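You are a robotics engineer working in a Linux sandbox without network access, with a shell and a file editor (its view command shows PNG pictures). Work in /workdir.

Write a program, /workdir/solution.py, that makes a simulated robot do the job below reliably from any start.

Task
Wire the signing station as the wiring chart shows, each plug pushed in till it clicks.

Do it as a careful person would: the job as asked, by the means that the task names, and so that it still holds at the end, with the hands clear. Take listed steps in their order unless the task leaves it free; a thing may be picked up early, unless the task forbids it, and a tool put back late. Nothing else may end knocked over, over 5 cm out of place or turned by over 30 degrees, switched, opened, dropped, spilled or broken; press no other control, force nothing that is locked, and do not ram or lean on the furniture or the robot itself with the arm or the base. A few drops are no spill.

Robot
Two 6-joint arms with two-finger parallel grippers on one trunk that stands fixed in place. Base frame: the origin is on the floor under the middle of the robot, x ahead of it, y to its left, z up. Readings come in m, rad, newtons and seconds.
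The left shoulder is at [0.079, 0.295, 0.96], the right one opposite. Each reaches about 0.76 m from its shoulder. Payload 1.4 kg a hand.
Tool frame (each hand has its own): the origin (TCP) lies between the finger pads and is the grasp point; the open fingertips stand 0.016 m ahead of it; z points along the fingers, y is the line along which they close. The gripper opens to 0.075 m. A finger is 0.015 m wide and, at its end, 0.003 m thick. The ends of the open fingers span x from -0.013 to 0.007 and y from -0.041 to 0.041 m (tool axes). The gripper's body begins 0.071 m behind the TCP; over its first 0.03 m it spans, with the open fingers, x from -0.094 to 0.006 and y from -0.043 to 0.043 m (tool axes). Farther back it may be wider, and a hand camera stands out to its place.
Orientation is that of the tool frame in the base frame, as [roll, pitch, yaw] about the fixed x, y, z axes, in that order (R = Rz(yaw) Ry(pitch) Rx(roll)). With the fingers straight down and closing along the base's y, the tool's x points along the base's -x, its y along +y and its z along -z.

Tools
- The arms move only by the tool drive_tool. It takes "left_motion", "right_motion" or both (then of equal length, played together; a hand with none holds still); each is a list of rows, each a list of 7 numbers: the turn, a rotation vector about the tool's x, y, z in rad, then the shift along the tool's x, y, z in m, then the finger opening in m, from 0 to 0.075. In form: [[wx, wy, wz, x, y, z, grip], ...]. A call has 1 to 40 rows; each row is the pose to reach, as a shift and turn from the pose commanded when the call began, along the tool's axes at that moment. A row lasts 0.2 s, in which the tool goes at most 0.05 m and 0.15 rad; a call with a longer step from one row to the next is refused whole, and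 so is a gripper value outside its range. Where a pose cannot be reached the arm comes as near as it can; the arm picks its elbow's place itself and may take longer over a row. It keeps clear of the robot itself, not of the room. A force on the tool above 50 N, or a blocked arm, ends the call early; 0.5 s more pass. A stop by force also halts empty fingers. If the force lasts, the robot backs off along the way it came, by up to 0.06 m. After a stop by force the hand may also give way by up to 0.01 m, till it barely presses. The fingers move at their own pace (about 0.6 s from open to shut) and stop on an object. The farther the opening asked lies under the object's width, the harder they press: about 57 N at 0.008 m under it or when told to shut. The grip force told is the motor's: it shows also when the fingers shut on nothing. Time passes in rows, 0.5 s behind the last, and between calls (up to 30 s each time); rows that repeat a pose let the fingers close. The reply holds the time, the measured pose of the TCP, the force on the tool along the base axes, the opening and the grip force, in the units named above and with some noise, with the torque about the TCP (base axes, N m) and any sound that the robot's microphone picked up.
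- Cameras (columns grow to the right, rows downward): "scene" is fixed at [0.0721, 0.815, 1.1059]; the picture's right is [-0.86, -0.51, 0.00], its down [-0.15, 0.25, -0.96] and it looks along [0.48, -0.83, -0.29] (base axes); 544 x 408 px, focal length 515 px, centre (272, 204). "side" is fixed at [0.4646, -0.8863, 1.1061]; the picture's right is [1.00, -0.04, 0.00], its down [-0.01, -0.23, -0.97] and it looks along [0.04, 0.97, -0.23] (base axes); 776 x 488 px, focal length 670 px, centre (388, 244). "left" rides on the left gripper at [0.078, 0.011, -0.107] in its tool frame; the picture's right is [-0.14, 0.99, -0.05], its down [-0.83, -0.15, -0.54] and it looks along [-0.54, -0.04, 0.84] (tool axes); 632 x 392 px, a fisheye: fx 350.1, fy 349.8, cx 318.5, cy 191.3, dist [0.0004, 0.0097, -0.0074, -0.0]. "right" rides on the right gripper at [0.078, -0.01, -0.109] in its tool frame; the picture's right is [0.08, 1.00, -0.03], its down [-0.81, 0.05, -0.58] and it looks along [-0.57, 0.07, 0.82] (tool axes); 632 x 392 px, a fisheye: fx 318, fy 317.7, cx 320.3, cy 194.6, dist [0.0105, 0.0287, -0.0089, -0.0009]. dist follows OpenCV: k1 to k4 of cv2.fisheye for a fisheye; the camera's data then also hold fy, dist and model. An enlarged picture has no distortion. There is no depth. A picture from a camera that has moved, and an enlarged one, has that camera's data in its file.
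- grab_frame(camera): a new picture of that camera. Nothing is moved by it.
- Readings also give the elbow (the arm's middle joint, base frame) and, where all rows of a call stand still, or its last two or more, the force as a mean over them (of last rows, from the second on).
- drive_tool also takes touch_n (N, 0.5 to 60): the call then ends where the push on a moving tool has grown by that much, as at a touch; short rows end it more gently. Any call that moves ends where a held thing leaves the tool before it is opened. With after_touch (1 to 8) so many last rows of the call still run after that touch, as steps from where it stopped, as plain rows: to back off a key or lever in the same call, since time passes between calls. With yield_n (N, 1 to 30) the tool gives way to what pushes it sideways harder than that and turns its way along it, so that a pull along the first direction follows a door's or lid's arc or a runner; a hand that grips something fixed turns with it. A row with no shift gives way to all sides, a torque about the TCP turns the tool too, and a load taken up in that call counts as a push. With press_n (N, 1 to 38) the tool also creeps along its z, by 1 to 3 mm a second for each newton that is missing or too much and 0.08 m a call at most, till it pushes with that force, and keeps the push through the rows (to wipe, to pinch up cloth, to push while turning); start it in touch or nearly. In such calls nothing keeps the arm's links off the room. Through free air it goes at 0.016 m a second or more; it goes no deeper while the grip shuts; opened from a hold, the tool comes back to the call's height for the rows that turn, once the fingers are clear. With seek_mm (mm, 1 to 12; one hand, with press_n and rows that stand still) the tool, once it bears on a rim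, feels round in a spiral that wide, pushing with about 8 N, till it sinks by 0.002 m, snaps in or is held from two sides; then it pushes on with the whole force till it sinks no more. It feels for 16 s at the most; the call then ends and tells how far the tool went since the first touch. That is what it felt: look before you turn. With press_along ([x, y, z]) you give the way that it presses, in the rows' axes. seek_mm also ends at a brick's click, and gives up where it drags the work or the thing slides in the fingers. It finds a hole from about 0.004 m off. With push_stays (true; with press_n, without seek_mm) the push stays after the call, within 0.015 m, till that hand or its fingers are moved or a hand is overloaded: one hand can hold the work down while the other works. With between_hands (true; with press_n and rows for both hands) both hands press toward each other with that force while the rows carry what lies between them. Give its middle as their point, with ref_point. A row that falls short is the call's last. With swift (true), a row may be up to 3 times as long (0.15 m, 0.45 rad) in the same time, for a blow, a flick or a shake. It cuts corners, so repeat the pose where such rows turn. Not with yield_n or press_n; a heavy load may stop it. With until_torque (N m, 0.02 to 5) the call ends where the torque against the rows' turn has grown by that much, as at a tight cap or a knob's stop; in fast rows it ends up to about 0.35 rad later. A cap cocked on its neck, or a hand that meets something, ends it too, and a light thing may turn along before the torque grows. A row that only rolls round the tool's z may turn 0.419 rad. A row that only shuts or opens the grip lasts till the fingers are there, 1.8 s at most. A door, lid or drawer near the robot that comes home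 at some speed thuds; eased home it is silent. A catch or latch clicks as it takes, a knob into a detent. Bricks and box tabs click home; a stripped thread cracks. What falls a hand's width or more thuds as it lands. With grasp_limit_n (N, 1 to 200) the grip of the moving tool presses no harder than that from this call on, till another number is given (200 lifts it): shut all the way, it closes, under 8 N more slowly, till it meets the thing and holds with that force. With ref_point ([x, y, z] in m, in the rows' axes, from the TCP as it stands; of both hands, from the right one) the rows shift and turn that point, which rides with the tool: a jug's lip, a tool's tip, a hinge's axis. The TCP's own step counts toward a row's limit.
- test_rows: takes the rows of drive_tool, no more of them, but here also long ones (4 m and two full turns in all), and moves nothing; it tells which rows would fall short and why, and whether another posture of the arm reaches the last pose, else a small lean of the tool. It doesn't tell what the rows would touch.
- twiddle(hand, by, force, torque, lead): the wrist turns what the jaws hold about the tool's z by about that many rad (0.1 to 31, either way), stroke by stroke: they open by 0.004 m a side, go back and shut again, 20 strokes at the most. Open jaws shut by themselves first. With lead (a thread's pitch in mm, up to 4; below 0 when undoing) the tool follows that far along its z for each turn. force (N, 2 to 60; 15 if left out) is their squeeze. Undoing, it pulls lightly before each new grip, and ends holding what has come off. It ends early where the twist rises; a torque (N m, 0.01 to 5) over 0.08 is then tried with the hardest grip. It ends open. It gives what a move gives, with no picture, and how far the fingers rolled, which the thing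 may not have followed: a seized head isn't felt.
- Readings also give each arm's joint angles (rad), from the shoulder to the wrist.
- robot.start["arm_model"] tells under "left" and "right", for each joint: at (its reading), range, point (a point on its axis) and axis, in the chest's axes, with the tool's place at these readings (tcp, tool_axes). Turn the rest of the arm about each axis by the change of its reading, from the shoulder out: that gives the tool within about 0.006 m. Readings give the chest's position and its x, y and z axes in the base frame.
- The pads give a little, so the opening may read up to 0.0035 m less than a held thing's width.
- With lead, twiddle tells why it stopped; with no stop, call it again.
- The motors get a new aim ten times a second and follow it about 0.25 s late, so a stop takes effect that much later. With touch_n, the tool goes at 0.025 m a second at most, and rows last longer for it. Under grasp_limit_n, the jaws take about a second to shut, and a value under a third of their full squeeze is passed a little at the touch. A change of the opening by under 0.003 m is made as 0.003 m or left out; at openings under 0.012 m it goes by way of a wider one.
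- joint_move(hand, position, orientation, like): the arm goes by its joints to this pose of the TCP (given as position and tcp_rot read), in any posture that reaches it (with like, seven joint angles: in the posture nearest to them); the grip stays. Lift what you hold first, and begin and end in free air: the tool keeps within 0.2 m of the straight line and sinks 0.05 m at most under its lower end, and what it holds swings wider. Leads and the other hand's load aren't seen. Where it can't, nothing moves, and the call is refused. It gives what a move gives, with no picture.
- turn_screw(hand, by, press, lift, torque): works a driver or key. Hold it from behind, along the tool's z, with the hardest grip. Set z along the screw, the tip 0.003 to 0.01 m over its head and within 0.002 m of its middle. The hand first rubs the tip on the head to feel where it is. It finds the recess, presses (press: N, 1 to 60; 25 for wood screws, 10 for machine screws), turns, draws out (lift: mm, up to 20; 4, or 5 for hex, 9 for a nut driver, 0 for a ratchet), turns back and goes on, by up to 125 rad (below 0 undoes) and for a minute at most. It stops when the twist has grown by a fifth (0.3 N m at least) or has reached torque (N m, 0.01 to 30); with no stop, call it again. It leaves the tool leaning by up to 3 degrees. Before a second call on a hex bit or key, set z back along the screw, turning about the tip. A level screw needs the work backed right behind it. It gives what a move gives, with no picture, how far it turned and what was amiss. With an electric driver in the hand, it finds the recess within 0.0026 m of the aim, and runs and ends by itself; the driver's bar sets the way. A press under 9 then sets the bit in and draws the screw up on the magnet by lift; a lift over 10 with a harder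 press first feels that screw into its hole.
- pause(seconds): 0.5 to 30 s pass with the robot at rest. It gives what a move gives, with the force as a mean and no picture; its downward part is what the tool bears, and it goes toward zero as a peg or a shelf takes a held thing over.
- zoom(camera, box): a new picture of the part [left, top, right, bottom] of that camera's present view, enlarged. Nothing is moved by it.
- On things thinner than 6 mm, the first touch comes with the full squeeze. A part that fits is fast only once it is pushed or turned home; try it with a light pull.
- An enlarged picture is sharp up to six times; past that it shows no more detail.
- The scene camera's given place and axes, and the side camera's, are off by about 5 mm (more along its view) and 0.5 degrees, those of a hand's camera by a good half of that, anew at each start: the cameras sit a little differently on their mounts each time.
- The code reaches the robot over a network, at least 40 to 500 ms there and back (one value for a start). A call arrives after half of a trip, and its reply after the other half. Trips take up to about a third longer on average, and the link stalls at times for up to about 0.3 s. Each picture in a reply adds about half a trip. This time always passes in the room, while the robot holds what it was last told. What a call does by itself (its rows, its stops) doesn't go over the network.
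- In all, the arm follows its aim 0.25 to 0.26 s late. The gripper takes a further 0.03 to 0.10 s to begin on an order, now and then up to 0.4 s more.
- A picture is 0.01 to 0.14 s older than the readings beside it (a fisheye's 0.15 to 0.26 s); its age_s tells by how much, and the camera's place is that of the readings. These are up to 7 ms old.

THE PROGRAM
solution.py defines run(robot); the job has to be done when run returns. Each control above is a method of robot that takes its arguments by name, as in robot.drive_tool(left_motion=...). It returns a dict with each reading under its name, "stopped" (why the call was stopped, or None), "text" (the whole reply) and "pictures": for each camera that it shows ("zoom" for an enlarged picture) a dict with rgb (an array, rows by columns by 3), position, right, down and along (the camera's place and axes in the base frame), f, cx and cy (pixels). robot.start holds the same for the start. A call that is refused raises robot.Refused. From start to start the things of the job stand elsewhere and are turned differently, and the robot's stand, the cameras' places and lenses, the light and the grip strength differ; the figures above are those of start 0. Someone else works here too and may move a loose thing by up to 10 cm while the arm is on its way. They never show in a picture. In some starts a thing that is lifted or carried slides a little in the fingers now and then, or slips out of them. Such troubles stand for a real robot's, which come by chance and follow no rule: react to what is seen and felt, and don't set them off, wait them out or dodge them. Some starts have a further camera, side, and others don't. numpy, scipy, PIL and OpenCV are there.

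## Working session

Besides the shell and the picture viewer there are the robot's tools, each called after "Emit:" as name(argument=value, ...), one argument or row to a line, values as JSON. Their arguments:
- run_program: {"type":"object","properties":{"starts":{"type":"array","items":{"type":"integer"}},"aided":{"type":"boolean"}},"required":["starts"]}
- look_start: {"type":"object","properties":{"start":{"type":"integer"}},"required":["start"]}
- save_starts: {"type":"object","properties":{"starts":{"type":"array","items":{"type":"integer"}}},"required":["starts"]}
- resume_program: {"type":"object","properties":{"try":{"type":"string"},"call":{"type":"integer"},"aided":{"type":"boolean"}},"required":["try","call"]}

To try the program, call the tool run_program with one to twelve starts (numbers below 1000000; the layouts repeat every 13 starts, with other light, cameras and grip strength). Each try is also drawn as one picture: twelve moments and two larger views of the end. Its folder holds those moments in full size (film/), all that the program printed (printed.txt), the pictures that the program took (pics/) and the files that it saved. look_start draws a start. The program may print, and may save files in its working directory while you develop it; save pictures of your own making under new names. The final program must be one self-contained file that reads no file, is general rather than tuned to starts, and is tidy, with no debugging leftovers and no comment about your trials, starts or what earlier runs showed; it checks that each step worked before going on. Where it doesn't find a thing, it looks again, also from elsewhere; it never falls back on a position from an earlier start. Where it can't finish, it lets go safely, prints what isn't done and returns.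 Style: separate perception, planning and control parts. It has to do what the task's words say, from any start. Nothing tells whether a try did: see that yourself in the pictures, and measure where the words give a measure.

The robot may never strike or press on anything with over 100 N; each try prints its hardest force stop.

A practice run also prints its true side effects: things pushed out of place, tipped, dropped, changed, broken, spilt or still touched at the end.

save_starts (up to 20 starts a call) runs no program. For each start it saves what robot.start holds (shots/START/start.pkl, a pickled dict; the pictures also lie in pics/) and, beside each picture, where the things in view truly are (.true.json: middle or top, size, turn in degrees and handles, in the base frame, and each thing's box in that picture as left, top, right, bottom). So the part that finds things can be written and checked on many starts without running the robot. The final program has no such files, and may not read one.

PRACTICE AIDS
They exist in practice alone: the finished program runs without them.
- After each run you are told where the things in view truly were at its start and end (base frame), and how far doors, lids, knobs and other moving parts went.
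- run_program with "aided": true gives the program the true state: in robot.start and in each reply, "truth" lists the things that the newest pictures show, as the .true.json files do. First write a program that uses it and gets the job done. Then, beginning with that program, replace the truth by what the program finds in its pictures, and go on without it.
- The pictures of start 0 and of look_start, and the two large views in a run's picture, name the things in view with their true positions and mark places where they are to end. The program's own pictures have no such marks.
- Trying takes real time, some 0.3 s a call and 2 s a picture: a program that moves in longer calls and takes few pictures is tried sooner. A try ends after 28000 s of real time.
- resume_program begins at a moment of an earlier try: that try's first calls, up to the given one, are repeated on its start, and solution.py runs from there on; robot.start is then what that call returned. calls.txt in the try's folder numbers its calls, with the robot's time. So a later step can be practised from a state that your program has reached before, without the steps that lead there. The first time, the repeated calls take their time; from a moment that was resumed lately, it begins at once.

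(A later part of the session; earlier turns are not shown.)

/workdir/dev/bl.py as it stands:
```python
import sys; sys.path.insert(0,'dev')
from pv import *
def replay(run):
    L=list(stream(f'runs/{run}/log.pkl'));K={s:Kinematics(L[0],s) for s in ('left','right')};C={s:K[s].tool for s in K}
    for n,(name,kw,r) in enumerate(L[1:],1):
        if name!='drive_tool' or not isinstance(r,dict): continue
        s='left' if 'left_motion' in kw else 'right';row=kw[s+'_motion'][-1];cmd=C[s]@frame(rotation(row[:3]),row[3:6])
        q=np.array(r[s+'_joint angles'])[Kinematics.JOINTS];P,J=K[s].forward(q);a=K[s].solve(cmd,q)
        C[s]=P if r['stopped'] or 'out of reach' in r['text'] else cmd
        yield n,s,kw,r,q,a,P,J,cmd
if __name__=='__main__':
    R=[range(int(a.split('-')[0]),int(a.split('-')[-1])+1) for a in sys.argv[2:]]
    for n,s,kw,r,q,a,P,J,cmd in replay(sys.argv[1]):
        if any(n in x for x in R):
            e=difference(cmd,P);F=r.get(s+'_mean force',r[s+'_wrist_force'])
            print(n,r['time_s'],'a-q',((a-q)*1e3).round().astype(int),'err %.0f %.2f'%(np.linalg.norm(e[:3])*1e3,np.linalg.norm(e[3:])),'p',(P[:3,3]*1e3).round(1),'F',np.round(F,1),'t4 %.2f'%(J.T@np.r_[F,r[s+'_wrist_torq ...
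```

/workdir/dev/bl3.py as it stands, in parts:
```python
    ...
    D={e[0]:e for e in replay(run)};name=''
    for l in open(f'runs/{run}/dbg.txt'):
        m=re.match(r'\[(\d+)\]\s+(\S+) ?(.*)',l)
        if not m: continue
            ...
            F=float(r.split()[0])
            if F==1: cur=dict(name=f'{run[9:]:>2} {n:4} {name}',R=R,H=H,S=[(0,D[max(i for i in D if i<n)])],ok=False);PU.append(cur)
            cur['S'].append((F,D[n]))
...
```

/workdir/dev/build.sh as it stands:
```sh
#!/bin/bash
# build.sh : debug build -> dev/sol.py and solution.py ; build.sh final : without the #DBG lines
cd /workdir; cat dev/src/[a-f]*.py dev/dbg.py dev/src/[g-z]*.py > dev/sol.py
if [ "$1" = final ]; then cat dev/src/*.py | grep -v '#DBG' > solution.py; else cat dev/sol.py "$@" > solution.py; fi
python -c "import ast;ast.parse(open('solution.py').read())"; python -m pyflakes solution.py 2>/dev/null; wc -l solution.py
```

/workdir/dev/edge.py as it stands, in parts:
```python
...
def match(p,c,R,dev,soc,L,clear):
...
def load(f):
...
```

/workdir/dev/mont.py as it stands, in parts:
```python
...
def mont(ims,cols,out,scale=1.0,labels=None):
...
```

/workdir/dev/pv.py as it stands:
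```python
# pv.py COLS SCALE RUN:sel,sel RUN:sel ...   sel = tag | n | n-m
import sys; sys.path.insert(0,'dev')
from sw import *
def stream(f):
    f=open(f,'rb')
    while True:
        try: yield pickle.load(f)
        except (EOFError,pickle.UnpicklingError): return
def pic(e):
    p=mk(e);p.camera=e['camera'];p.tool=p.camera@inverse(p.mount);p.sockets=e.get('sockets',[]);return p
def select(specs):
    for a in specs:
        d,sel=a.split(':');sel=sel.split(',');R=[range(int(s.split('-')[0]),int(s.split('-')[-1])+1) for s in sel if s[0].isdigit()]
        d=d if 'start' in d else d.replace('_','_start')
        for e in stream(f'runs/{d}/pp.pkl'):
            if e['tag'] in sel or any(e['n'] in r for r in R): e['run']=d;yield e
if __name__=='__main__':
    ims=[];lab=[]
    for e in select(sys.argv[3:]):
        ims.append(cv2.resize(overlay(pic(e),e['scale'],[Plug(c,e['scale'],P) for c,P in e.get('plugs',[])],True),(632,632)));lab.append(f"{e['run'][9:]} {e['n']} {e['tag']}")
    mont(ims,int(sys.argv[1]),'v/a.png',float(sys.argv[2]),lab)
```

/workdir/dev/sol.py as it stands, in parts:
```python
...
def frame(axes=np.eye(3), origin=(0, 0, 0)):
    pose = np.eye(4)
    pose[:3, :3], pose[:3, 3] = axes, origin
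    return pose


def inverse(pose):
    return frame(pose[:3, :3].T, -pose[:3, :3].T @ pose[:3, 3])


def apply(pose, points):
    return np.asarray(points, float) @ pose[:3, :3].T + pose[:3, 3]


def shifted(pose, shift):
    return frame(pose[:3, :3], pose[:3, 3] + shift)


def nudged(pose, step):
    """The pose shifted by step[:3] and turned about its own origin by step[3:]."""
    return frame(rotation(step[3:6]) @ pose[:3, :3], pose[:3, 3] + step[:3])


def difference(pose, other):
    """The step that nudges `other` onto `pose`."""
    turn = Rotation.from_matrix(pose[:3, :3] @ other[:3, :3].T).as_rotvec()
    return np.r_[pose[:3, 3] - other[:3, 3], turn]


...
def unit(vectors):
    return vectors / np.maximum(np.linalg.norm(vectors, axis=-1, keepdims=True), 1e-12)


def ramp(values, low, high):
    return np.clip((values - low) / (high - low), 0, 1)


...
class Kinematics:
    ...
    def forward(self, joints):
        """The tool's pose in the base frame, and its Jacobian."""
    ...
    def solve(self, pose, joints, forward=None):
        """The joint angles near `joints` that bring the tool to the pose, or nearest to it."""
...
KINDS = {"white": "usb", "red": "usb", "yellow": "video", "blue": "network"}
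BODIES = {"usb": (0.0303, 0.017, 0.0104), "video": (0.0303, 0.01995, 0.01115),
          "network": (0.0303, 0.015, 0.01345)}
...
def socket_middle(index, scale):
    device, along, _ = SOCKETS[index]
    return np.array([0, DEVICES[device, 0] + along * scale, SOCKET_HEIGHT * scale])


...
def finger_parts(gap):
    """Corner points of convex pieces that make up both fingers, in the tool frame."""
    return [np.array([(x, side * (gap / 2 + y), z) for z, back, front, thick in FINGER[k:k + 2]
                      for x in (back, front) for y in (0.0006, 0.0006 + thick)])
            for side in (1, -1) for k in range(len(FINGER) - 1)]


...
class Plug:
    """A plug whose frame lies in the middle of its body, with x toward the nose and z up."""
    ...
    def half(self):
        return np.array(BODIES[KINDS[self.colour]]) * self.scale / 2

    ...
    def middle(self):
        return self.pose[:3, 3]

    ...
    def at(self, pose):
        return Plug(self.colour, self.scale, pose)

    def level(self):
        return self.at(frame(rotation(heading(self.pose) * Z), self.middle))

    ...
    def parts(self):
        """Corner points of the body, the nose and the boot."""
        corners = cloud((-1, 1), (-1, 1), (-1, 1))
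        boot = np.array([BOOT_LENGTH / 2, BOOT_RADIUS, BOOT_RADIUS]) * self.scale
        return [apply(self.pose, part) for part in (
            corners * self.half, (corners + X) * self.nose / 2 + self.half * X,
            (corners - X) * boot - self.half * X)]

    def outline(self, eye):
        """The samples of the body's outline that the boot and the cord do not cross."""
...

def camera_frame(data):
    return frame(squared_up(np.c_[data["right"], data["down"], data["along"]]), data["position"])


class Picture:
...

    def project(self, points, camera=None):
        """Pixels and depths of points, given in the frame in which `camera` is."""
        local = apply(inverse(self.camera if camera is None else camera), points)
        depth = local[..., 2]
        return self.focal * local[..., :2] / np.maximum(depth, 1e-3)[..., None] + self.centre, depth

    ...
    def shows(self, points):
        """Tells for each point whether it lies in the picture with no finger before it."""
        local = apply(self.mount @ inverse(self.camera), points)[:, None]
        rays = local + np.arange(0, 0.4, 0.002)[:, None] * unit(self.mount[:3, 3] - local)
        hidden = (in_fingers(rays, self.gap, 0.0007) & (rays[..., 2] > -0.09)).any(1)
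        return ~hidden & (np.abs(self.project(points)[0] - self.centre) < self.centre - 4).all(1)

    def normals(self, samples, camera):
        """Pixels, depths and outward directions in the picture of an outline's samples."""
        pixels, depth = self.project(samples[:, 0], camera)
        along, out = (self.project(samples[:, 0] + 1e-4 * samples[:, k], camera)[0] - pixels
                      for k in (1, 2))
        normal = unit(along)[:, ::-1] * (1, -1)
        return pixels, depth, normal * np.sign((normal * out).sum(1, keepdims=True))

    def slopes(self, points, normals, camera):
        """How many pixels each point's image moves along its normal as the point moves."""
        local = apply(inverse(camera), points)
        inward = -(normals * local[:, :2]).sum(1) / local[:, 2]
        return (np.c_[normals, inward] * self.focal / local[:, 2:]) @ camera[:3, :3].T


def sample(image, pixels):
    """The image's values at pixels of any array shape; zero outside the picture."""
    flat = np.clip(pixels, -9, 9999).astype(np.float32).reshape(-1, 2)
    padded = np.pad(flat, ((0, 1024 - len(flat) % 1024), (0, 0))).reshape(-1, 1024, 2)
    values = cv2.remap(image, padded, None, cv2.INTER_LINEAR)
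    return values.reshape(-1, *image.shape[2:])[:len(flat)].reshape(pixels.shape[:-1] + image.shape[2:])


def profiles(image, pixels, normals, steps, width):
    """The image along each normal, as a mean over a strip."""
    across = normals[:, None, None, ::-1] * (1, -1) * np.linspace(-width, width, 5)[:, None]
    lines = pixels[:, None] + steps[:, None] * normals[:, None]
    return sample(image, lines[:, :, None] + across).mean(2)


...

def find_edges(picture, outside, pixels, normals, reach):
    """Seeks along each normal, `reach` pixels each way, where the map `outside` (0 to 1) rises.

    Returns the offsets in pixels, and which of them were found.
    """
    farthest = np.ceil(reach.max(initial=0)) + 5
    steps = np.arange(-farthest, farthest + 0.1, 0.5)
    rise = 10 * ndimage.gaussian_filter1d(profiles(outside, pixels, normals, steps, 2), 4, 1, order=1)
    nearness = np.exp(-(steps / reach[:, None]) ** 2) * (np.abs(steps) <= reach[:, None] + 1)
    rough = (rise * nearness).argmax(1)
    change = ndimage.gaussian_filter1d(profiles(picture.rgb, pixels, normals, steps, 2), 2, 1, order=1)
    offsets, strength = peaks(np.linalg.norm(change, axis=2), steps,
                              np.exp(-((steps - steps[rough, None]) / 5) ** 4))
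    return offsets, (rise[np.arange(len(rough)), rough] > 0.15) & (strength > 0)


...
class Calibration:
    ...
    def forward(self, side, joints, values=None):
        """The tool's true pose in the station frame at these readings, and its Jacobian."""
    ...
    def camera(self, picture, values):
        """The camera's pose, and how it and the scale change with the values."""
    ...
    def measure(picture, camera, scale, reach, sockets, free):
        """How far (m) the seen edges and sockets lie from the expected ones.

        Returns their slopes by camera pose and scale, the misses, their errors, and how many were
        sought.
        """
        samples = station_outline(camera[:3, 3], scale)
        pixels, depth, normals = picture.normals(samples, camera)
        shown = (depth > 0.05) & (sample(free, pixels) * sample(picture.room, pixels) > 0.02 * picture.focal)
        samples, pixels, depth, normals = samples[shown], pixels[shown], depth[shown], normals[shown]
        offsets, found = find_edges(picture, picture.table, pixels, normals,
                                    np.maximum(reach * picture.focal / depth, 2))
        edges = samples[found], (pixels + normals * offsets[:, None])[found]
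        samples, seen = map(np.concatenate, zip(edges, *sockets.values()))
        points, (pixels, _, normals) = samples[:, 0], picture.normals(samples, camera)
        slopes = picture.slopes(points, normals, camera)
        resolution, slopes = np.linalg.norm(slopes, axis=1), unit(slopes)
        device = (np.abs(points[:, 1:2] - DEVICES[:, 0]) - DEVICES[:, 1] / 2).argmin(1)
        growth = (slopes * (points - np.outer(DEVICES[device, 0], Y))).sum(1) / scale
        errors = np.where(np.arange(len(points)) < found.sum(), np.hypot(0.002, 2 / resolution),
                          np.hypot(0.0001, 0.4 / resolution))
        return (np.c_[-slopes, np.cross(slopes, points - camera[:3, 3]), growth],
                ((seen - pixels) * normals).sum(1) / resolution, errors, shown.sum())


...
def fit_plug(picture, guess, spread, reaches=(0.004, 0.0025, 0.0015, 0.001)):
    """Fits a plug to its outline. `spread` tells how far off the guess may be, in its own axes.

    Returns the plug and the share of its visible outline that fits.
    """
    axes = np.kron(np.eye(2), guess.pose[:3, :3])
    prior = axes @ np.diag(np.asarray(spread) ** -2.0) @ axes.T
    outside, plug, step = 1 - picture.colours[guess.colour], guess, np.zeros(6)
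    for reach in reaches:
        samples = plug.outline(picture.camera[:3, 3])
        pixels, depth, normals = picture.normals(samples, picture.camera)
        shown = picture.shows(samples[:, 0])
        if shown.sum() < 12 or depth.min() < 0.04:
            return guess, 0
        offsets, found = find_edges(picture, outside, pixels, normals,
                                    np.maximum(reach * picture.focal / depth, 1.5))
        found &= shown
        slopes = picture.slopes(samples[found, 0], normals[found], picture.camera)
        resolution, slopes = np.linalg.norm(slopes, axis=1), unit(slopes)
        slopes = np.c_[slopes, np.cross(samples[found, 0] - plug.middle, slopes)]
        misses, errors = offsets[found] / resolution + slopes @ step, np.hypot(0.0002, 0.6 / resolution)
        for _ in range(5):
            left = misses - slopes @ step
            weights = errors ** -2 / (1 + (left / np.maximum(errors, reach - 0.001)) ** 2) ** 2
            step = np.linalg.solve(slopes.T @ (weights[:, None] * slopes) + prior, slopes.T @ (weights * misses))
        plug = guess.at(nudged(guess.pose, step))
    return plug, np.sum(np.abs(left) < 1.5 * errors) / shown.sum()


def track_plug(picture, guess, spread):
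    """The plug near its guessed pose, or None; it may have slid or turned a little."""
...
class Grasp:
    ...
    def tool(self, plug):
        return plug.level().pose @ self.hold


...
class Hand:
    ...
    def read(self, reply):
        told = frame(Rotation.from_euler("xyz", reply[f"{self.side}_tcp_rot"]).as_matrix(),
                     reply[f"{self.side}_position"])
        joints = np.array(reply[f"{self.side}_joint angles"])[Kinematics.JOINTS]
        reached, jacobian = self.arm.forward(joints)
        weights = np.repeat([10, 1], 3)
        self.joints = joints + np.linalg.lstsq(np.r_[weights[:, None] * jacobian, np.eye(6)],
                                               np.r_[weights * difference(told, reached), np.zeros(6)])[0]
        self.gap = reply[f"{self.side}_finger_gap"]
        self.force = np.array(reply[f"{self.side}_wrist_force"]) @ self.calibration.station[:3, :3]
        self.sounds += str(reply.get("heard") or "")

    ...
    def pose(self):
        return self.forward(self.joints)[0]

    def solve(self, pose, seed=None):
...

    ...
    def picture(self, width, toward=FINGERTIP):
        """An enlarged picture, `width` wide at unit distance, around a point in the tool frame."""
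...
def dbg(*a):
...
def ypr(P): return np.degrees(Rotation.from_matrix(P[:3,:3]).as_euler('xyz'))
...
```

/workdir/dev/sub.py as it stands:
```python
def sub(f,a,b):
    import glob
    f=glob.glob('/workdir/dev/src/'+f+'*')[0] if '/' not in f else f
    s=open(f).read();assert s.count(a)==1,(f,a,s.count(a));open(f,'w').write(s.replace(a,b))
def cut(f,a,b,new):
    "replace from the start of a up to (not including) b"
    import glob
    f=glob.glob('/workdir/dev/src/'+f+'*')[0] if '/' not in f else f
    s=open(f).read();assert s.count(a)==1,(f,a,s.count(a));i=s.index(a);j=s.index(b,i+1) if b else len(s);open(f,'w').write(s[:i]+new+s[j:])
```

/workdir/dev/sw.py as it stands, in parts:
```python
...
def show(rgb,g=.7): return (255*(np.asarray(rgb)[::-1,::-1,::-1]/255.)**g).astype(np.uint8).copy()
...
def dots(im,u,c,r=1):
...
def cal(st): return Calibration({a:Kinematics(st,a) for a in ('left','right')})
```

View /workdir/v/a.png

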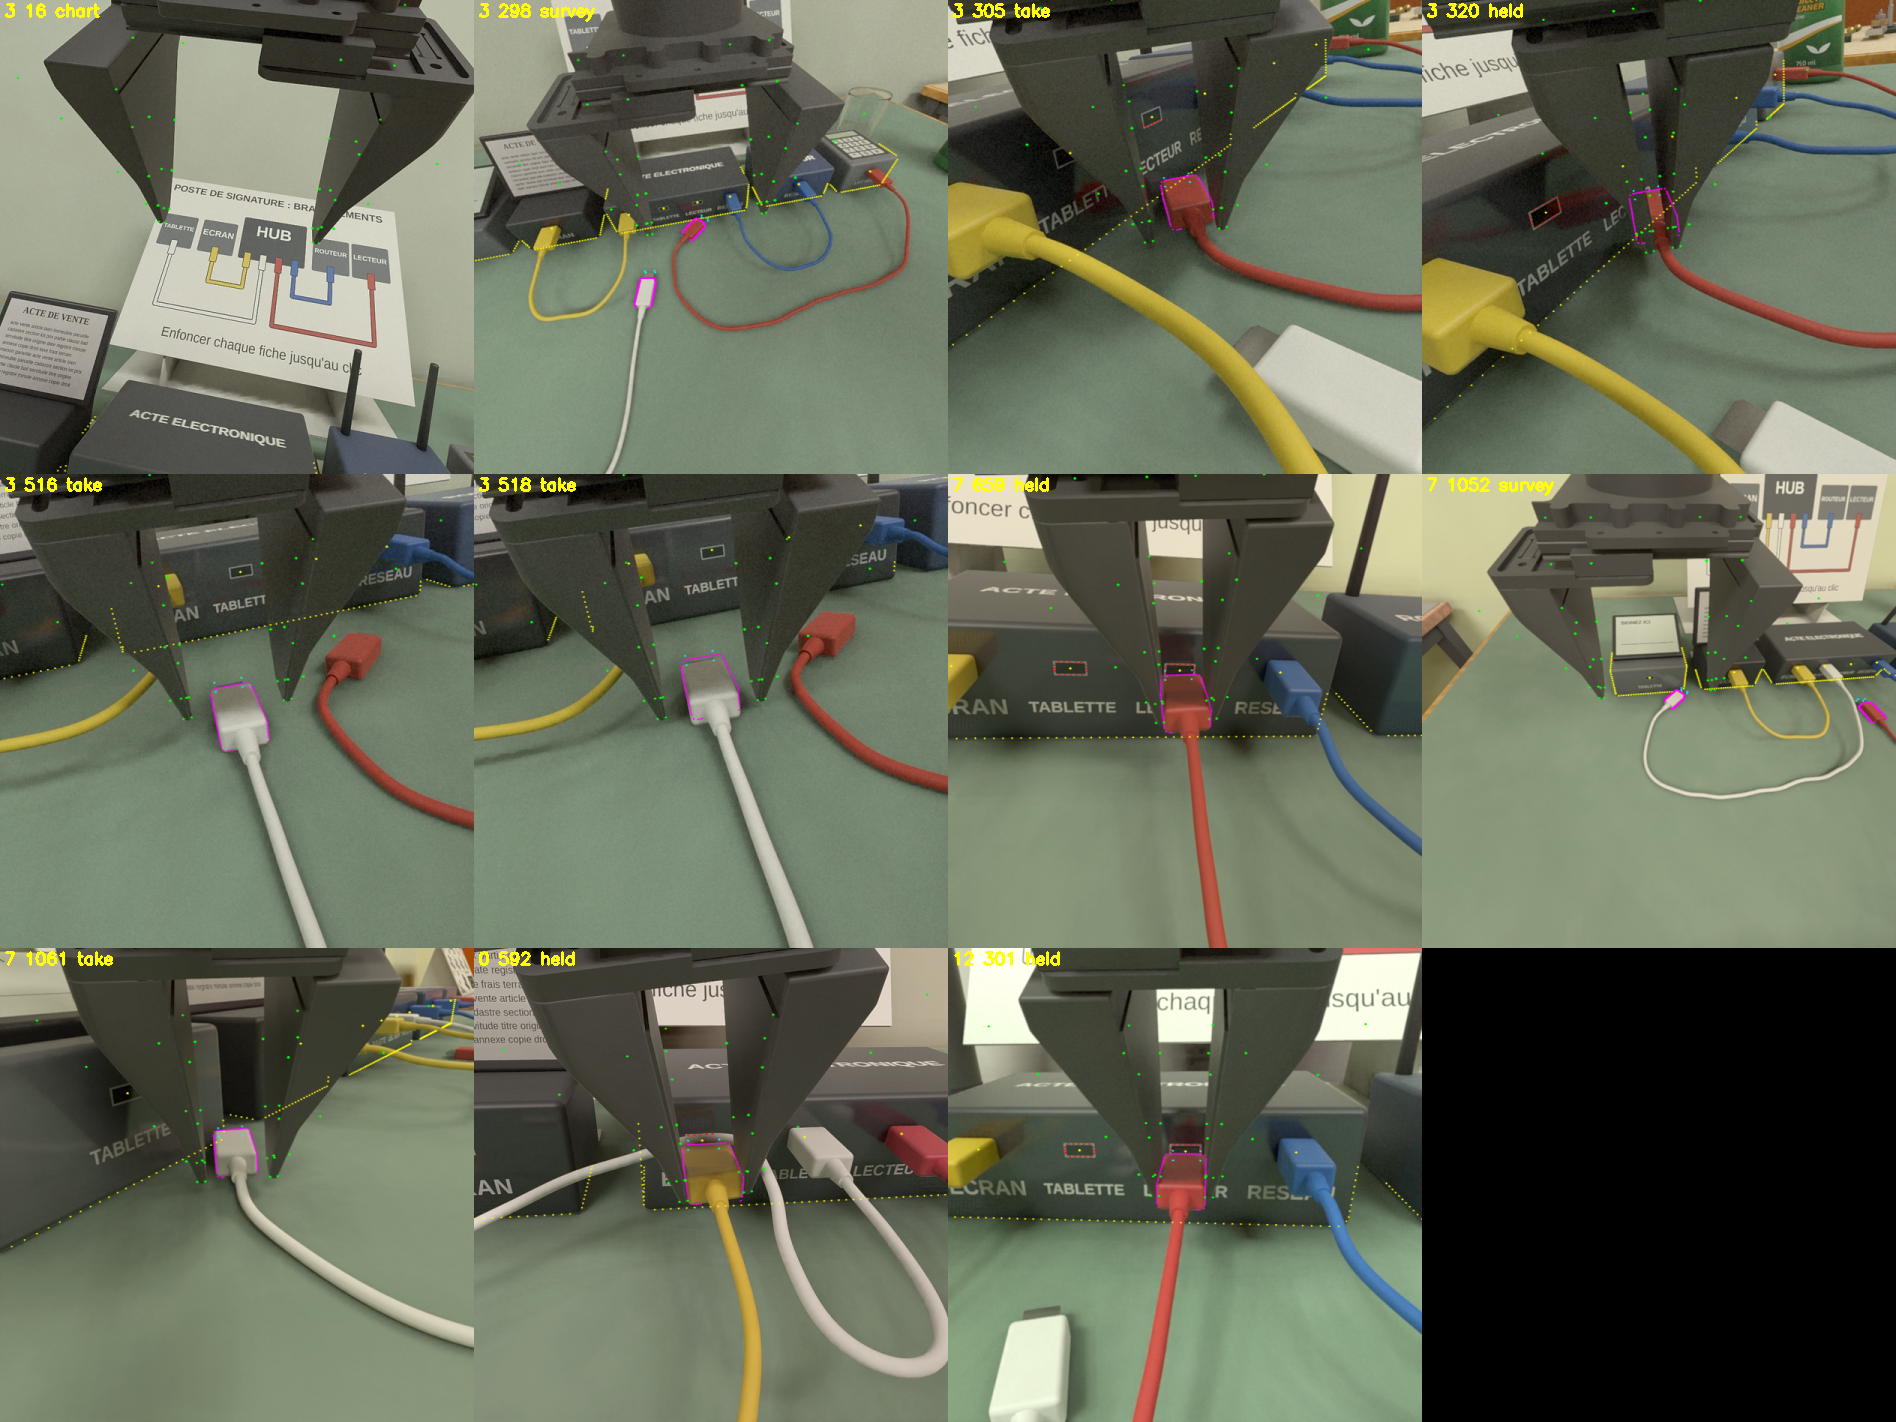

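```bash
cd /workdir && export OMP_NUM_THREADS=1 OPENBLAS_NUM_THREADS=1 && cat > dev/pz.py <<'E'
# pz.py COLS RUN:sel... zoomed crops around the first plug
import sys; sys.path.insert(0,'dev')
from pv import *
def crop(p,g,size=380,r=.02,img=None):
    c,d=p.project(g.middle);R=r*p.focal/d;k=size/(2*R);M=np.array([[k,0,size/2-k*c[0]],[0,k,size/2-k*c[1]]])
    im=cv2.warpAffine(show(p.rgb if img is None else img)[::-1,::-1].copy(),M,(size,size),flags=cv2.INTER_CUBIC);m=lambda u:u*k+M[:,2]
    dots(im,m(p.project(g.outline(p.camera[:3,3])[:,0])[0]),(255,0,255),.6);dots(im,m(p.project(g.parts()[1][4:])[0]),(255,255,0),1);dots(im,m(p.project(np.concatenate(finger_parts(p.gap)),p.mount)[0]),(0,255,0),1)
    return im[::-1,::-1].copy()
if __name__=='__main__':
    ims=[];lab=[]
    for e in select(sys.argv[2:]):
        c,P=e['plugs'][0];ims.append(crop(pic(e),Plug(c,e['scale'],P)));lab.append(f"{e['run'][9:]} {e['n']} {e['tag']}")
    mont(ims,int(sys.argv[1]),'v/a.png',1,lab)
E
python dev/pz.py 5 012_7:45,264,503,659,680 012_12:301,684 012_3:346,518,347; python - <<'E'
import sys; sys.path.insert(0,'dev')
from pv import *
for e in select(['012_3:518']):
    p=pic(e);g=Plug('white',e['scale'],e['plugs'][0][1])
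    for nm,q in dict(front=(.012,0,.005),mid=(0,0,.005),rear=(-.012,0,.005),table=(0,.013,-.005),far=(.04,0,-.005)).items(): print(nm,sample(p.balanced,p.project(apply(g.pose,[q]))[0]),sample(p.colours['white'],p.project(apply(g.pose,[q]))[0]))
    print('finger',sample(p.balanced,p.project(np.array([(0,p.gap/2+.003,-.01),(0,-p.gap/2-.003,-.01)]),p.mount)[0]))
E
grep -h GAP runs/012_*/dbg.txt | awk '{printf $3" "}'; for d in runs/012_*; do grep look $d/dbg.txt | tail -1; done
```

```text
front [[0.641 0.691 0.565]] [0.002]
mid [[0.786 0.782 0.63 ]] [0.073]
rear [[0.867 0.879 0.748]] [0.285]
table [[0.257 0.299 0.192]] [0.]
far [[0.652 0.791 0.629]] [0.]
finger [[0.307 0.326 0.258]
 [0.309 0.33  0.261]]
-0.5 -0.8 -0.7 -0.6 -0.6 -0.6 -0.6 -0.6 -0.3 -0.9 -0.6 -0.6 -0.6 -0.8 -0.7 -0.7 -0.7 -0.7 -0.7 -0.5 -0.7 -0.7 -0.7 -0.6 -0.6 -0.5 -7.8 -1.9 -0.5 -0.5 -0.5 -0.6 -0.6 -0.6 -0.7 -0.7 -0.7 -0.8 -0.5 -0.8 -0.8 -6.0 -6.0 -0.5 -6.6 [809] look left True 55/59/81 m0.6 [] [0.557 0.104 0.735 0.205 1.009]
[698] look right True 62/62/82 m1.0 [] [0.533 0.009 0.738 0.082 0.98 ]
[592] look left False 0/4/6 m0.0 [] [0.546 0.175 0.737 0.268 1.039]
[1127] look left False 46/105/155 m0.1 [] [0.515 0.134 0.745 0.092 0.998]
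```

View /workdir/v/a.png

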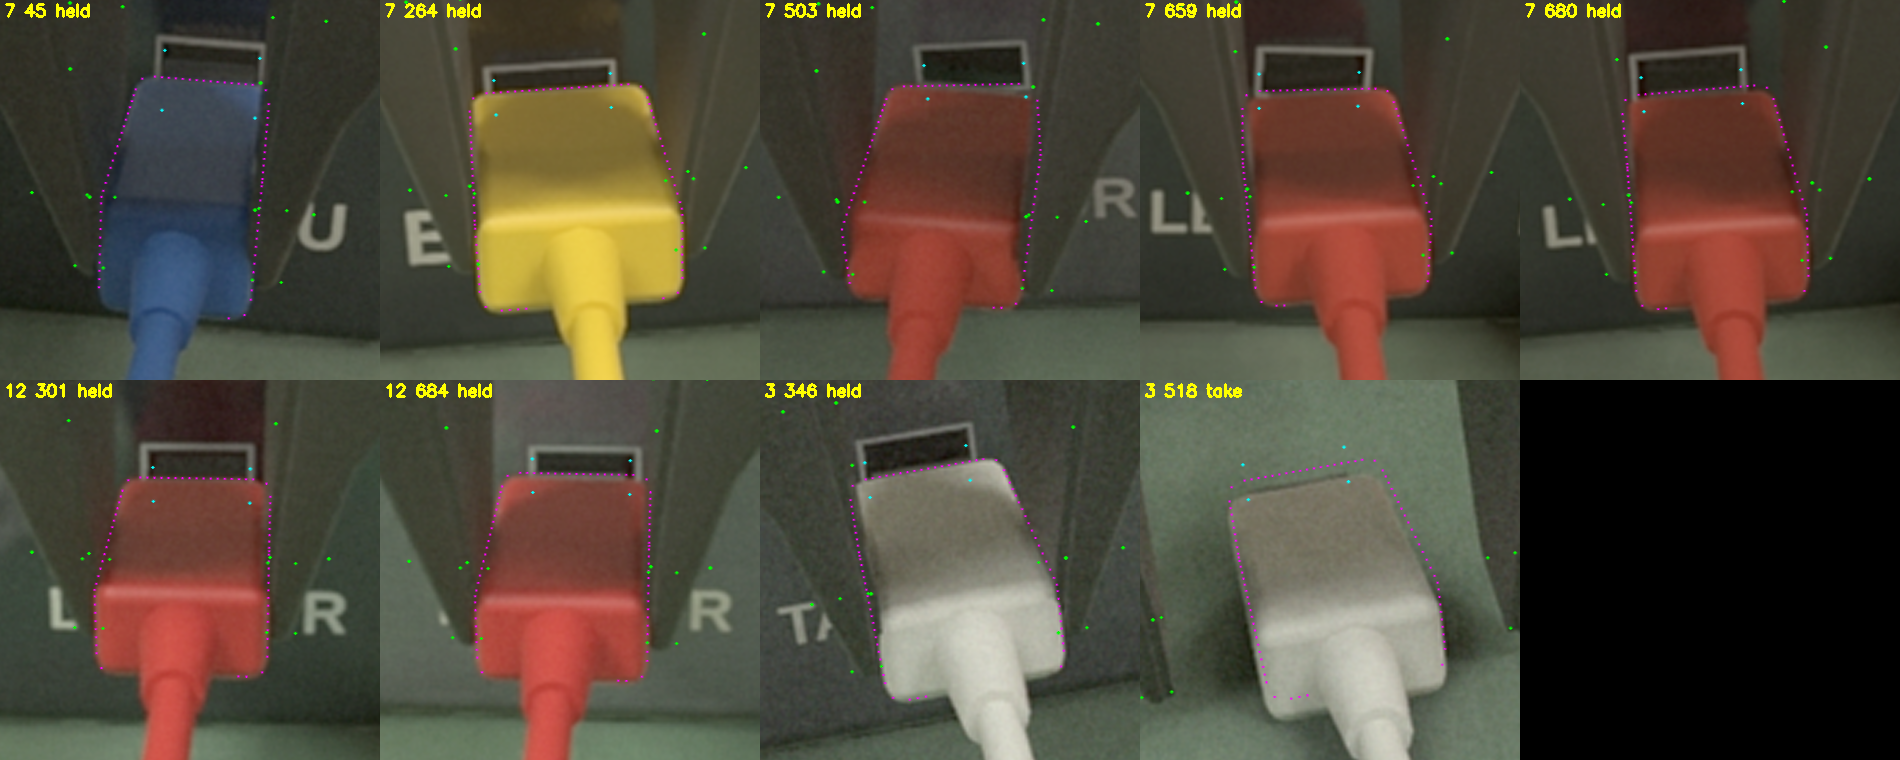

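```bash
cd /workdir && export OMP_NUM_THREADS=1 OPENBLAS_NUM_THREADS=1 && cat > dev/ih.py <<'E'
# collects first-attempt successes: pictures + the true tip in the tool frame
import sys,re; sys.path.insert(0,'dev')
from bl import *
out=[]
for run in sys.argv[2:]:
    D={e[0]:e for e in replay(run)};cases=[];L0=next(stream(f'runs/{run}/log.pkl'))
    for l in open(f'runs/{run}/dbg.txt'):
        m=re.match(r'\[(\d+)\]\s+(\S+) ?(.*)',l)
        if not m: continue
        n,k,r=m.groups();n=int(n)
        if k in('WIRE','SHIFT'): w=r.split();cur=dict(name=f'{run[9:]:>2} '+w[0][0]+w[1]+w[2][0],k=int(w[1]),take=[],held=[],ok=True,pushed=False)
        if k=='TAKE': cur['take'].append(n)
        if k=='HELD' and not cur['pushed']: cur['held'].append(n)
        if k=='MISSED': cur['ok']=False
        if k=='PUSH':
            cur['pushed']=True
            if 'snap' in r and cur['ok']: cur['end']=n+1;cases.append(cur)
    want={n for c in cases for n in c['take']+c['held'][:2]+c['held'][-1:]};E={e['n']:e for e in stream(f'runs/{run}/pp.pkl') if e['n'] in want}
    for c in cases:
        e=E[c['held'][-1]];C=cal(L0);C.state=e['state'];T=e['camera']@inverse(e['mount']);r=D[c['end']][3];s=e['side']
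        q=C.arms[s].solve(frame(Rotation.from_euler('xyz',r[s+'_tcp_rot']).as_matrix(),r[s+'_position']),D[c['end']][4])
        Te=nudged(T,difference(C.forward(s,q)[0],C.forward(s,e['joints'])[0]))
        out.append(dict(name=c['name'],T=shifted(Te,-socket_middle(c['k'],e['scale'])),take=[E[n] for n in c['take']],held=[E[n] for n in c['held'][:2]+c['held'][-1:]],scale=e['scale']))
pickle.dump(out,open(sys.argv[1],'wb'));print(len(out))
E
python dev/ih.py /tmp/ih12.pkl 012_start0 012_start12 012_start7 012_start3; cat > /tmp/e.py <<'E'
import sys; sys.path.insert(0,'dev')
from pv import *
f=lambda a:' '.join('%4.1f'%x for x in a)
for c in sorted(pickle.load(open('/tmp/ih12.pkl','rb')),key=lambda c:c['name'][3:]):
    o=c['name']
    for e in [c['take'][-1]]+c['held']:
        col,P=e['plugs'][0];g=Plug(col,c['scale'],c['T']@e['mount']@inverse(e['camera'])@P);o+=' |'+f(np.r_[g.tip*1e3,ypr(g.pose)[1]])
    print(o,' table z,pitch',*[f([1e3*(e['plugs'][0][1][2,3]-g.half[2]),ypr(e['plugs'][0][1])[1]]) for e in (c['take'][0],c['take'][-1])],sep=' |')
E
python /tmp/e.py
```

```text
22
 0 b5l |13.2 -0.7  0.7 -0.1 |12.2  0.2  0.7  1.5 |12.5 -0.0  1.0  0.2 |11.3  0.4  1.7  0.3 | table z,pitch | 0.0  2.2 |-0.3  2.2
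 7 b5l |13.8 -1.3 -0.6  1.6 |13.0 -0.3 -0.1  1.0 |13.2 -0.2 -0.1  0.8 |10.8  1.0  1.2  0.9 | table z,pitch | 0.1  2.2 | 0.1  2.4
 3 b5l |11.1  2.0  1.4  0.9 |12.3  0.8  0.5  2.6 |12.6  0.4  0.5  2.1 |10.9  0.9  1.4  2.6 | table z,pitch | 0.3  1.8 | 1.6  1.3
 7 b6l |13.5  2.2 -0.3  3.5 |14.0 -0.7 -0.5  3.0 |14.7 -0.8 -0.6  2.5 |15.4 -0.7  0.5  1.1 | table z,pitch | 0.4  2.4 | 0.5  2.7
 0 b6r |14.5  1.8 -0.5  3.7 |13.4  0.3 -0.4  3.0 |13.0  0.3 -0.2  2.9 |11.8  0.1  0.9  2.6 | table z,pitch | 0.0  1.8 | 1.0  4.0
 3 b6r |14.7 -3.4  0.4 -0.1 |14.2  0.2  0.9 -0.8 |14.2 -0.0  0.8 -0.6 |14.1 -0.0  1.5 -0.6 | table z,pitch |-0.1  1.7 | 0.3  3.0
 0 r4l | 7.6  1.9 -0.9  3.2 | 8.4  0.2 -0.9  2.0 | 7.6  0.6  1.2 -0.9 | 7.0  1.0  2.2 -1.1 | table z,pitch | 1.2  1.9 | 1.1  2.4
 7 r4l |10.5 -3.0 -0.1  1.6 |10.6  0.5  1.0 -0.7 | 9.9  1.0  1.2 -0.3 | 8.5  0.9  1.7  0.3 | table z,pitch | 1.2  1.7 |-0.4  1.2
12 r4r | 9.5  2.7 -0.7  1.9 | 9.2 -0.6 -0.5  1.5 | 7.9 -0.6  1.1  0.2 | 7.4 -1.1  1.0  0.7 | table z,pitch | 0.6  1.0 | 0.4  2.2
 0 r7r |11.0  2.1 -0.3  1.6 |10.0 -0.1  0.1  1.9 |10.0  0.3  0.1  1.6 | 8.9 -0.2  2.3 -0.2 | table z,pitch | 0.1  1.5 |-0.4  2.5
12 r7r |10.5 -1.1 -0.5  2.0 |10.9 -0.2 -0.4  1.3 | 9.8  0.5 -0.3  2.2 | 9.3  0.1  1.1  0.8 | table z,pitch | 0.6  2.2 | 0.6  2.3
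 3 r7r |11.4 -0.3 -0.7  0.0 |10.3  0.3 -0.1 -0.3 | 9.9  0.4 -0.1 -0.1 | 8.8  0.1  0.8  0.2 | table z,pitch | 0.4  2.1 |-0.2  2.3
12 w0l | 8.9 -5.0  0.7  0.1 | 8.8  0.2  0.2  1.5 | 8.7  0.4  0.6  0.9 | 9.0  0.4  0.4  0.4 | table z,pitch | 0.5  1.1 | 1.0  0.8
 3 w0l | 6.9 -1.7 -10.6 18.8 | 8.4  0.2  1.4  0.8 | 8.1  0.2  1.4  1.1 | 8.2  0.1  1.4  0.4 | table z,pitch | 1.8  1.4 |-2.1 19.8
 0 w3l | 8.7  0.1  0.8  0.6 | 8.8  0.6  0.8  0.8 | 8.5  0.7  0.8  1.6 | 8.6  0.7  1.1  0.0 | table z,pitch | 2.1  5.8 | 2.7  6.3
12 w3l | 9.2  0.5 -0.1  1.3 | 9.5  0.7 -0.2  1.4 | 9.6  0.8  0.0  1.1 | 9.8  0.8  0.1  0.1 | table z,pitch | 0.8  1.2 | 0.9  1.6
 0 y1l | 9.5  1.2  0.6  1.1 | 9.1  0.7  1.2  1.0 | 9.2  0.8  1.8 -0.2 | 8.8  0.7  1.4  0.3 | table z,pitch | 0.8  0.7 | 0.6  0.9
12 y1l |10.0 -1.4 -0.2  1.7 | 9.9  0.5 -0.3  1.8 | 9.9  0.5 -0.0  1.5 |10.0  0.5  0.3 -0.0 | table z,pitch | 0.2  0.5 |-0.1  1.0
 7 y1l | 9.6 -0.2  0.7  1.1 | 9.2  0.0  1.0  1.5 | 9.1  0.2  1.0  1.6 | 8.9  0.2  1.4  0.2 | table z,pitch | 0.6  0.2 | 0.4  0.5
 0 y2l |10.0  0.6  0.8  0.6 | 9.7  0.6  1.1  0.5 | 9.4  0.6  1.2  1.2 | 9.3  0.6  1.2  0.6 | table z,pitch | 0.7  0.4 | 0.2  0.2
12 y2l | 9.7 -2.5  0.4  1.0 | 9.7  0.4  0.3  1.6 | 9.5  0.4  0.4  1.7 | 9.7  0.4  0.5  0.2 | table z,pitch | 0.6  0.7 | 0.5  0.8
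 3 y2l | 9.8 -0.5  0.7  0.5 | 9.3  0.2  1.6 -0.0 | 9.2  0.2  1.5  0.4 | 8.9  0.2  1.3  0.1 | table z,pitch | 0.8  1.0 | 0.5  1.6
```

```bash
cd /workdir && export OMP_NUM_THREADS=1 OPENBLAS_NUM_THREADS=1 && python - <<'E'
import sys; sys.path.insert(0,'/workdir/dev')
from sub import *
sub('c_','''def find_edges(picture, outside, pixels, normals, reach):
    """Seeks along each normal, `reach` pixels each way, where the map `outside` (0 to 1) rises.

    Returns the offsets in pixels, and which of them were found.''','''def find_edges(outside, detail, pixels, normals, reach):
    """Seeks along each normal, `reach` pixels each way, where the map `outside` (0 to 1) rises.

    Returns the offsets at which the image `detail` changes most there, and which were found.''')
sub('c_','profiles(picture.rgb, pixels, normals, steps, 2), 2, 1','profiles(detail, pixels, normals, steps, 2), 2, 1')
sub('c_','find_edges(picture, picture.table, pixels','find_edges(picture.table, picture.rgb, pixels')
sub('c_','''    def project(self,''','''    def plug_maps(self, colour):
        """A map that is high outside plugs of this colour, and an image that shows their edges."""
        if colour != "white":
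            return 1 - self.colours[colour], self.rgb @ np.float32(TINTS[colour])[:, None]
        red, green, blue = cv2.split(self.balanced + 0.01)
        shaded = ramp(np.maximum(red, blue) / green, 0.84, 0.95) * ramp(np.log(self.balanced.min(2)), -1.2, -0.3)
        return 1 - (self.colours[colour] + shaded) / 2, self.rgb

    def project(self,''')
sub('c_','''def camera_frame(data):''','''TINTS = {"yellow": (0.5, 0.5, -1), "red": (1, -0.5, -0.5), "blue": (-1, 0, 1)}


def camera_frame(data):''')
sub('d_','''    outside, plug, step = 1 - picture.colours[guess.colour], guess, np.zeros(6)''','''    maps, plug, step = picture.plug_maps(guess.colour), guess, np.zeros(6)''')
sub('d_','''find_edges(picture, outside, pixels, normals,
                                    np.maximum''','''find_edges(*maps, pixels, normals, np.maximum''')
E
dev/build.sh; cat > dev/dims.py <<'E'
# fits body dims per colour from on-table pictures (flat on the table; per-picture camera shift prior)
import sys; sys.path.insert(0,'dev')
from pv import *
import sol
from scipy.optimize import least_squares
CS=[c for f in sys.argv[1:] for c in pickle.load(open(f,'rb'))]
for col in KINDS:
    res=[]
    for c in CS:
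        if c['take'][0]['plugs'][0][0]!=col: continue
        obs=[]
        for e in c['take']:
            p=pic(e);g,q=fit_plug(p,Plug(col,c['scale'],c['take'][0]['plugs'][0][1]).level(),(.003,.003,.002,.03,.03,.05))
            S=g.outline(p.camera[:3,3]);u,d,n=p.normals(S,p.camera);o,fd=find_edges(*p.plug_maps(col),u,n,.001*p.focal/d);fd&=p.shows(S[:,0])
            sl=p.slopes(S[fd,0],n[fd],p.camera);r=np.linalg.norm(sl,axis=1);sl=unit(sl);obs.append((g,S[fd,0],sl,o[fd]/r,q))
        N=len(obs);A=[];b=[];g0=obs[0][0]
        # unknown: dims(3), then per picture pose step(6)
        for i,(g,P,sl,m,q) in enumerate(obs):
            a=np.zeros((len(m),3+6*N));a[:,:3]=abs(sl@g.pose[:3,:3])/2;a[:,3+6*i:9+6*i]=np.c_[sl,np.cross(P-g.middle,sl)];A.append(a/.0002);b.append(m/.0002)
        nd=sum(map(len,b))
        for i,(g,*_) in enumerate(obs):
            t=difference(g.level().pose,g.pose);a=np.zeros((3,3+6*N));a[0,5+6*i]=1/.001;a[1,6+6*i]=a[2,7+6*i]=1/.002;A.append(a);b.append([(g.half[2]-g.middle[2])/.001,t[3]/.002,t[4]/.002])
        A=np.concatenate(A);b=np.concatenate(b);w=np.ones(len(b))
        for _ in range(10): x=np.linalg.lstsq(A*w[:,None],b*w)[0];w[:nd]=1/np.sqrt(1+(A@x-b)[:nd]**2)
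        res.append((2*g0.half+x[:3])/c['scale']*1e3);print(c['name'],res[-1].round(2),[round(float(o[4]),2) for o in obs],'pitch',[round(float(ypr(o[0].pose)[1]),1) for o in obs])
    print(col,np.median(res,0))
E
python dev/dims.py /tmp/ih12.pkl
```

```text
1388 solution.py
 0 w3l [28.58 17.61  9.57] [0.95, 0.99, 0.96, 0.96] pitch [3.7, 4.6, 4.4, 3.7]
12 w0l [30.91 17.21  9.81] [1.0, 1.0, 1.0] pitch [1.0, 0.6, 0.7]
12 w3l [30.59 17.25  9.84] [1.0, 1.0, 1.0] pitch [1.2, 1.6, 1.5]
 3 w0l [30.98 17.4   9.79] [1.0, 0.99, 1.0, 1.0, 1.0] pitch [1.5, 1.3, 1.4, 1.8, 1.9]
white [30.748 17.323  9.801]
 0 r4l [30.53 17.12  9.96] [1.0, 1.0, 0.99, 0.99] pitch [1.2, 1.2, 0.9, 0.6]
 0 r7r [30.38 16.94  9.66] [1.0, 1.0, 1.0, 1.0, 1.0] pitch [1.1, 1.1, 1.1, 1.2, 1.2]
12 r4r [30.83 17.16  9.72] [1.0, 1.0, 1.0] pitch [1.0, 1.0, 0.9]
12 r7r [30.91 17.09  9.47] [1.0, 0.99, 0.99, 0.97] pitch [1.3, 1.1, 1.2, 1.1]
 7 r4l [31.17 17.06  9.44] [1.0, 1.0, 1.0, 1.0] pitch [1.2, 0.9, 0.9, 0.9]
 3 r7r [30.47 17.03  9.69] [1.0, 0.99, 0.99, 1.0] pitch [1.2, 1.0, 1.3, 1.3]
red [30.682 17.071  9.676]
 0 y1l [30.83 20.02 10.72] [1.0, 0.98, 1.0] pitch [0.1, 0.4, 0.4]
 0 y2l [30.73 19.95 10.91] [1.0, 1.0, 1.0, 0.99] pitch [-0.4, -0.1, 0.0, 0.2]
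12 y1l [30.42 19.82 10.88] [1.0, 1.0, 1.0, 0.99] pitch [0.0, 0.0, -0.1, 0.0]
12 y2l [30.49 19.93 10.88] [1.0, 1.0, 1.0, 0.97] pitch [0.2, 0.5, 0.2, 0.2]
 7 y1l [30.86 19.94 10.78] [1.0, 1.0, 1.0] pitch [-0.1, 0.0, 0.0]
 3 y2l [30.64 19.99 10.69] [1.0, 0.98, 1.0, 0.93] pitch [0.6, 0.7, 0.6, 0.5]
yellow [30.687 19.944 10.827]
 0 b5l [30.63 14.85 12.47] [0.91, 0.87, 0.88, 0.83, 0.86] pitch [0.7, 0.6, 0.6, 0.2, 0.1]
 0 b6r [30.89 15.07 12.21] [1.0, 1.0, 0.98, 0.96] pitch [1.4, 1.5, 1.7, -0.3]
 7 b5l [31.47 14.94 11.93] [0.99, 0.99, 0.92] pitch [1.3, 1.1, -0.1]
 7 b6l [31.51 14.91 11.9 ] [1.0, 0.97, 0.55] pitch [1.0, 1.0, 0.1]
 3 b5l [30.97 15.03 12.46] [1.0, 1.0, 0.98, 0.98] pitch [1.3, 1.2, 0.3, 1.0]
 3 b6r [30.9  15.   12.27] [0.99, 1.0, 1.0] pitch [1.4, 1.5, 1.4]
blue [30.94 14.97 12.24]
```

```bash
cd /workdir && export OMP_NUM_THREADS=1 OPENBLAS_NUM_THREADS=1 && python - <<'E'
import sys; sys.path.insert(0,'/workdir/dev')
from sub import *
cut('b_','BODIES = ','NOSES','''BODIES = {"usb": (0.0305, 0.017, 0.01), "video": (0.0305, 0.02, 0.011),
          "network": (0.0305, 0.015, 0.0128)}
''')
E
dev/build.sh; cat > /tmp/e.py <<'E'
import sys; sys.path.insert(0,'dev')
from pv import *
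f=lambda a:' '.join('%4.1f'%x for x in a)
for c in sorted(pickle.load(open('/tmp/ih12.pkl','rb')),key=lambda c:c['name'][3:]):
    o=c['name'];col,P=c['take'][0]['plugs'][0];g=Plug(col,c['scale'],P)
    for e in c['take']: p=pic(e);g=track_plug(p,g,(.003,.003,.002,.05,.05,.05))
    h=inverse(p.tool)@g.pose;h[1,3]=0
    def rep(h,q): G=g.at(c['T']@h);return ' |'+f(np.r_[G.tip*1e3,ypr(G.pose)[1:]])+' %d'%min(9,q*10)
    o+=rep(h,p.fitting)
    for e,sp in ((c['held'][1],(.001,.001,.001,.03,.04,.03)),(c['held'][2],(.0002,.0005,.0002,.005,.01,.005)),(c['held'][2],(.002,.001,.002,.03,.08,.03))):
        p=pic(e);G,q=fit_plug(p,g.at(p.tool@h),sp);h=inverse(p.tool)@G.pose;o+=rep(h,q)
    print(o)
E
python /tmp/e.py
```

```text
1388 solution.py
 0 b5l |14.8 -0.1  1.2 -2.5 -0.2 8 |14.4  0.1  1.5 -2.6 -0.3 9 |14.4  0.1  1.5 -2.7 -0.2 9 |13.8  0.2  1.7 -2.3 -0.2 9
 7 b5l |13.2 -0.2  0.5 -0.0 -1.6 9 |13.1 -0.2  0.7 -0.1 -1.6 6 |13.1 -0.2  0.9 -0.3 -1.6 8 |12.6  0.8  1.1 -0.1 -0.3 7
 3 b5l |13.7  0.2  1.0  0.4 -0.5 9 |13.6  0.4  1.0  0.5 -0.5 9 |13.6  0.5  1.2  0.2 -0.5 9 |13.4  0.6  1.4  0.0 -0.2 9
 7 b6l |15.1 -1.2 -0.2  1.6 -0.8 5 |15.1 -1.3 -0.0  1.3 -0.9 9 |15.1 -1.2 -0.0  1.2 -0.9 9 |15.1 -1.0  0.0  1.1 -0.5 9
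 0 b6r |15.4  0.6  0.5  0.5  0.7 9 |14.9  0.6  0.2  0.5  0.6 8 |14.9  0.6  0.3  0.3  0.6 9 |14.1  0.4  0.6  0.7  0.6 9
 3 b6r |15.4  0.1  1.3 -2.4  0.5 9 |15.5 -0.0  1.3 -2.1  0.5 7 |15.5 -0.0  1.3 -2.0  0.5 7 |15.3  0.2  1.3 -1.7  0.9 7
 0 r4l | 8.8  0.2 -0.6  0.9  0.0 9 | 8.7  0.2 -0.3  0.8 -0.7 9 | 8.7  0.1 -0.4  0.9 -0.8 9 | 8.3  0.1 -0.3  1.3 -0.8 9
 7 r4l |10.2 -0.3  0.4  0.8 -1.6 9 | 9.8  0.3  0.8  0.9 -0.7 9 | 9.8  0.3  0.8  0.9 -0.7 9 | 8.9  0.4  1.1  1.3 -0.8 9
12 r4r |10.1  0.2 -0.3  0.2  2.0 9 | 9.5 -0.1 -0.1  0.4  1.5 9 | 9.5 -0.1  0.0  0.3  1.5 9 | 8.7 -0.2  0.3  0.6  1.4 9
 0 r7r |11.2  0.6  0.4  0.0  0.5 9 |11.1  0.3  0.4  0.2  0.1 9 |11.1  0.3  0.3  0.2  0.2 9 |10.8  0.2  0.5  0.3  0.1 9
12 r7r |11.1  0.4 -0.0  0.4 -0.2 9 |11.0  0.3  0.0  0.7 -0.0 9 |11.0  0.3 -0.0  0.7 -0.0 9 |10.7  0.3  0.1  0.9 -0.1 9
 3 r7r |11.1  0.6  0.2 -1.5  1.0 9 |10.9  0.4  0.2 -1.3  0.7 9 |10.9  0.4  0.2 -1.2  0.7 9 |10.7  0.4  0.2 -1.1  0.7 9
12 w0l | 8.8  0.1  0.9 -0.3 -0.3 9 | 8.9  0.4  0.9  0.0 -0.3 9 | 8.9  0.4  0.9 -0.1 -0.2 9 | 9.0  0.5  0.9 -0.6 -0.1 9
 3 w0l | 9.0 -0.2  1.4  0.5  0.3 9 | 8.7  0.5  3.1 -2.2  0.8 8 | 8.5  0.5  2.2 -1.2  0.7 9 | 8.6  0.2  1.9 -0.8  0.4 9
 0 w3l | 8.5  0.2  1.1  0.1 -0.4 9 | 8.6  0.6  1.1  0.9 -0.3 9 | 8.6  0.6  1.1  0.6 -0.3 9 | 8.7  0.6  1.4 -0.5 -0.3 9
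12 w3l | 9.0  0.6  0.3  0.8 -0.4 9 | 9.2  0.8  0.5  0.6 -0.4 9 | 9.2  0.8  0.5  0.4 -0.4 9 | 9.6  0.8  0.5 -0.4 -0.3 9
 0 y1l |10.0  0.1  0.5  0.5 -0.7 9 | 9.8  0.5  0.8  0.6 -0.3 9 | 9.8  0.5  0.8  0.4 -0.3 9 | 9.5  0.5  0.9  0.5 -0.3 9
12 y1l |11.3  0.2 -0.4  0.4 -0.6 9 |11.3  0.4 -0.4  0.3 -0.5 9 |11.2  0.4 -0.3  0.1 -0.5 9 |11.2  0.4 -0.3  0.1 -0.4 9
 7 y1l |10.6 -0.0  0.5  0.3 -0.4 9 |10.5  0.0  0.7  0.3 -0.2 9 |10.5  0.0  0.8 -0.0 -0.2 9 |10.1  0.1  1.0  0.1 -0.2 9
 0 y2l |10.9  0.2  0.3  0.4 -0.4 9 |10.7  0.4  0.5  0.4 -0.4 9 |10.6  0.4  0.5  0.4 -0.4 9 |10.2  0.5  0.6  0.7 -0.4 9
12 y2l |10.9 -0.1  0.1  0.1 -0.7 9 |10.9  0.3  0.1  0.3 -0.3 9 |10.8  0.3  0.0  0.2 -0.3 9 |10.7  0.3  0.1  0.2 -0.2 9
 3 y2l |10.9 -0.1  0.7 -0.7  0.1 8 |10.7 -0.1  1.0 -0.7 -0.3 9 |10.6 -0.1  0.6 -0.2 -0.2 9 |10.0  0.1  0.8  0.2 -0.2 9
```

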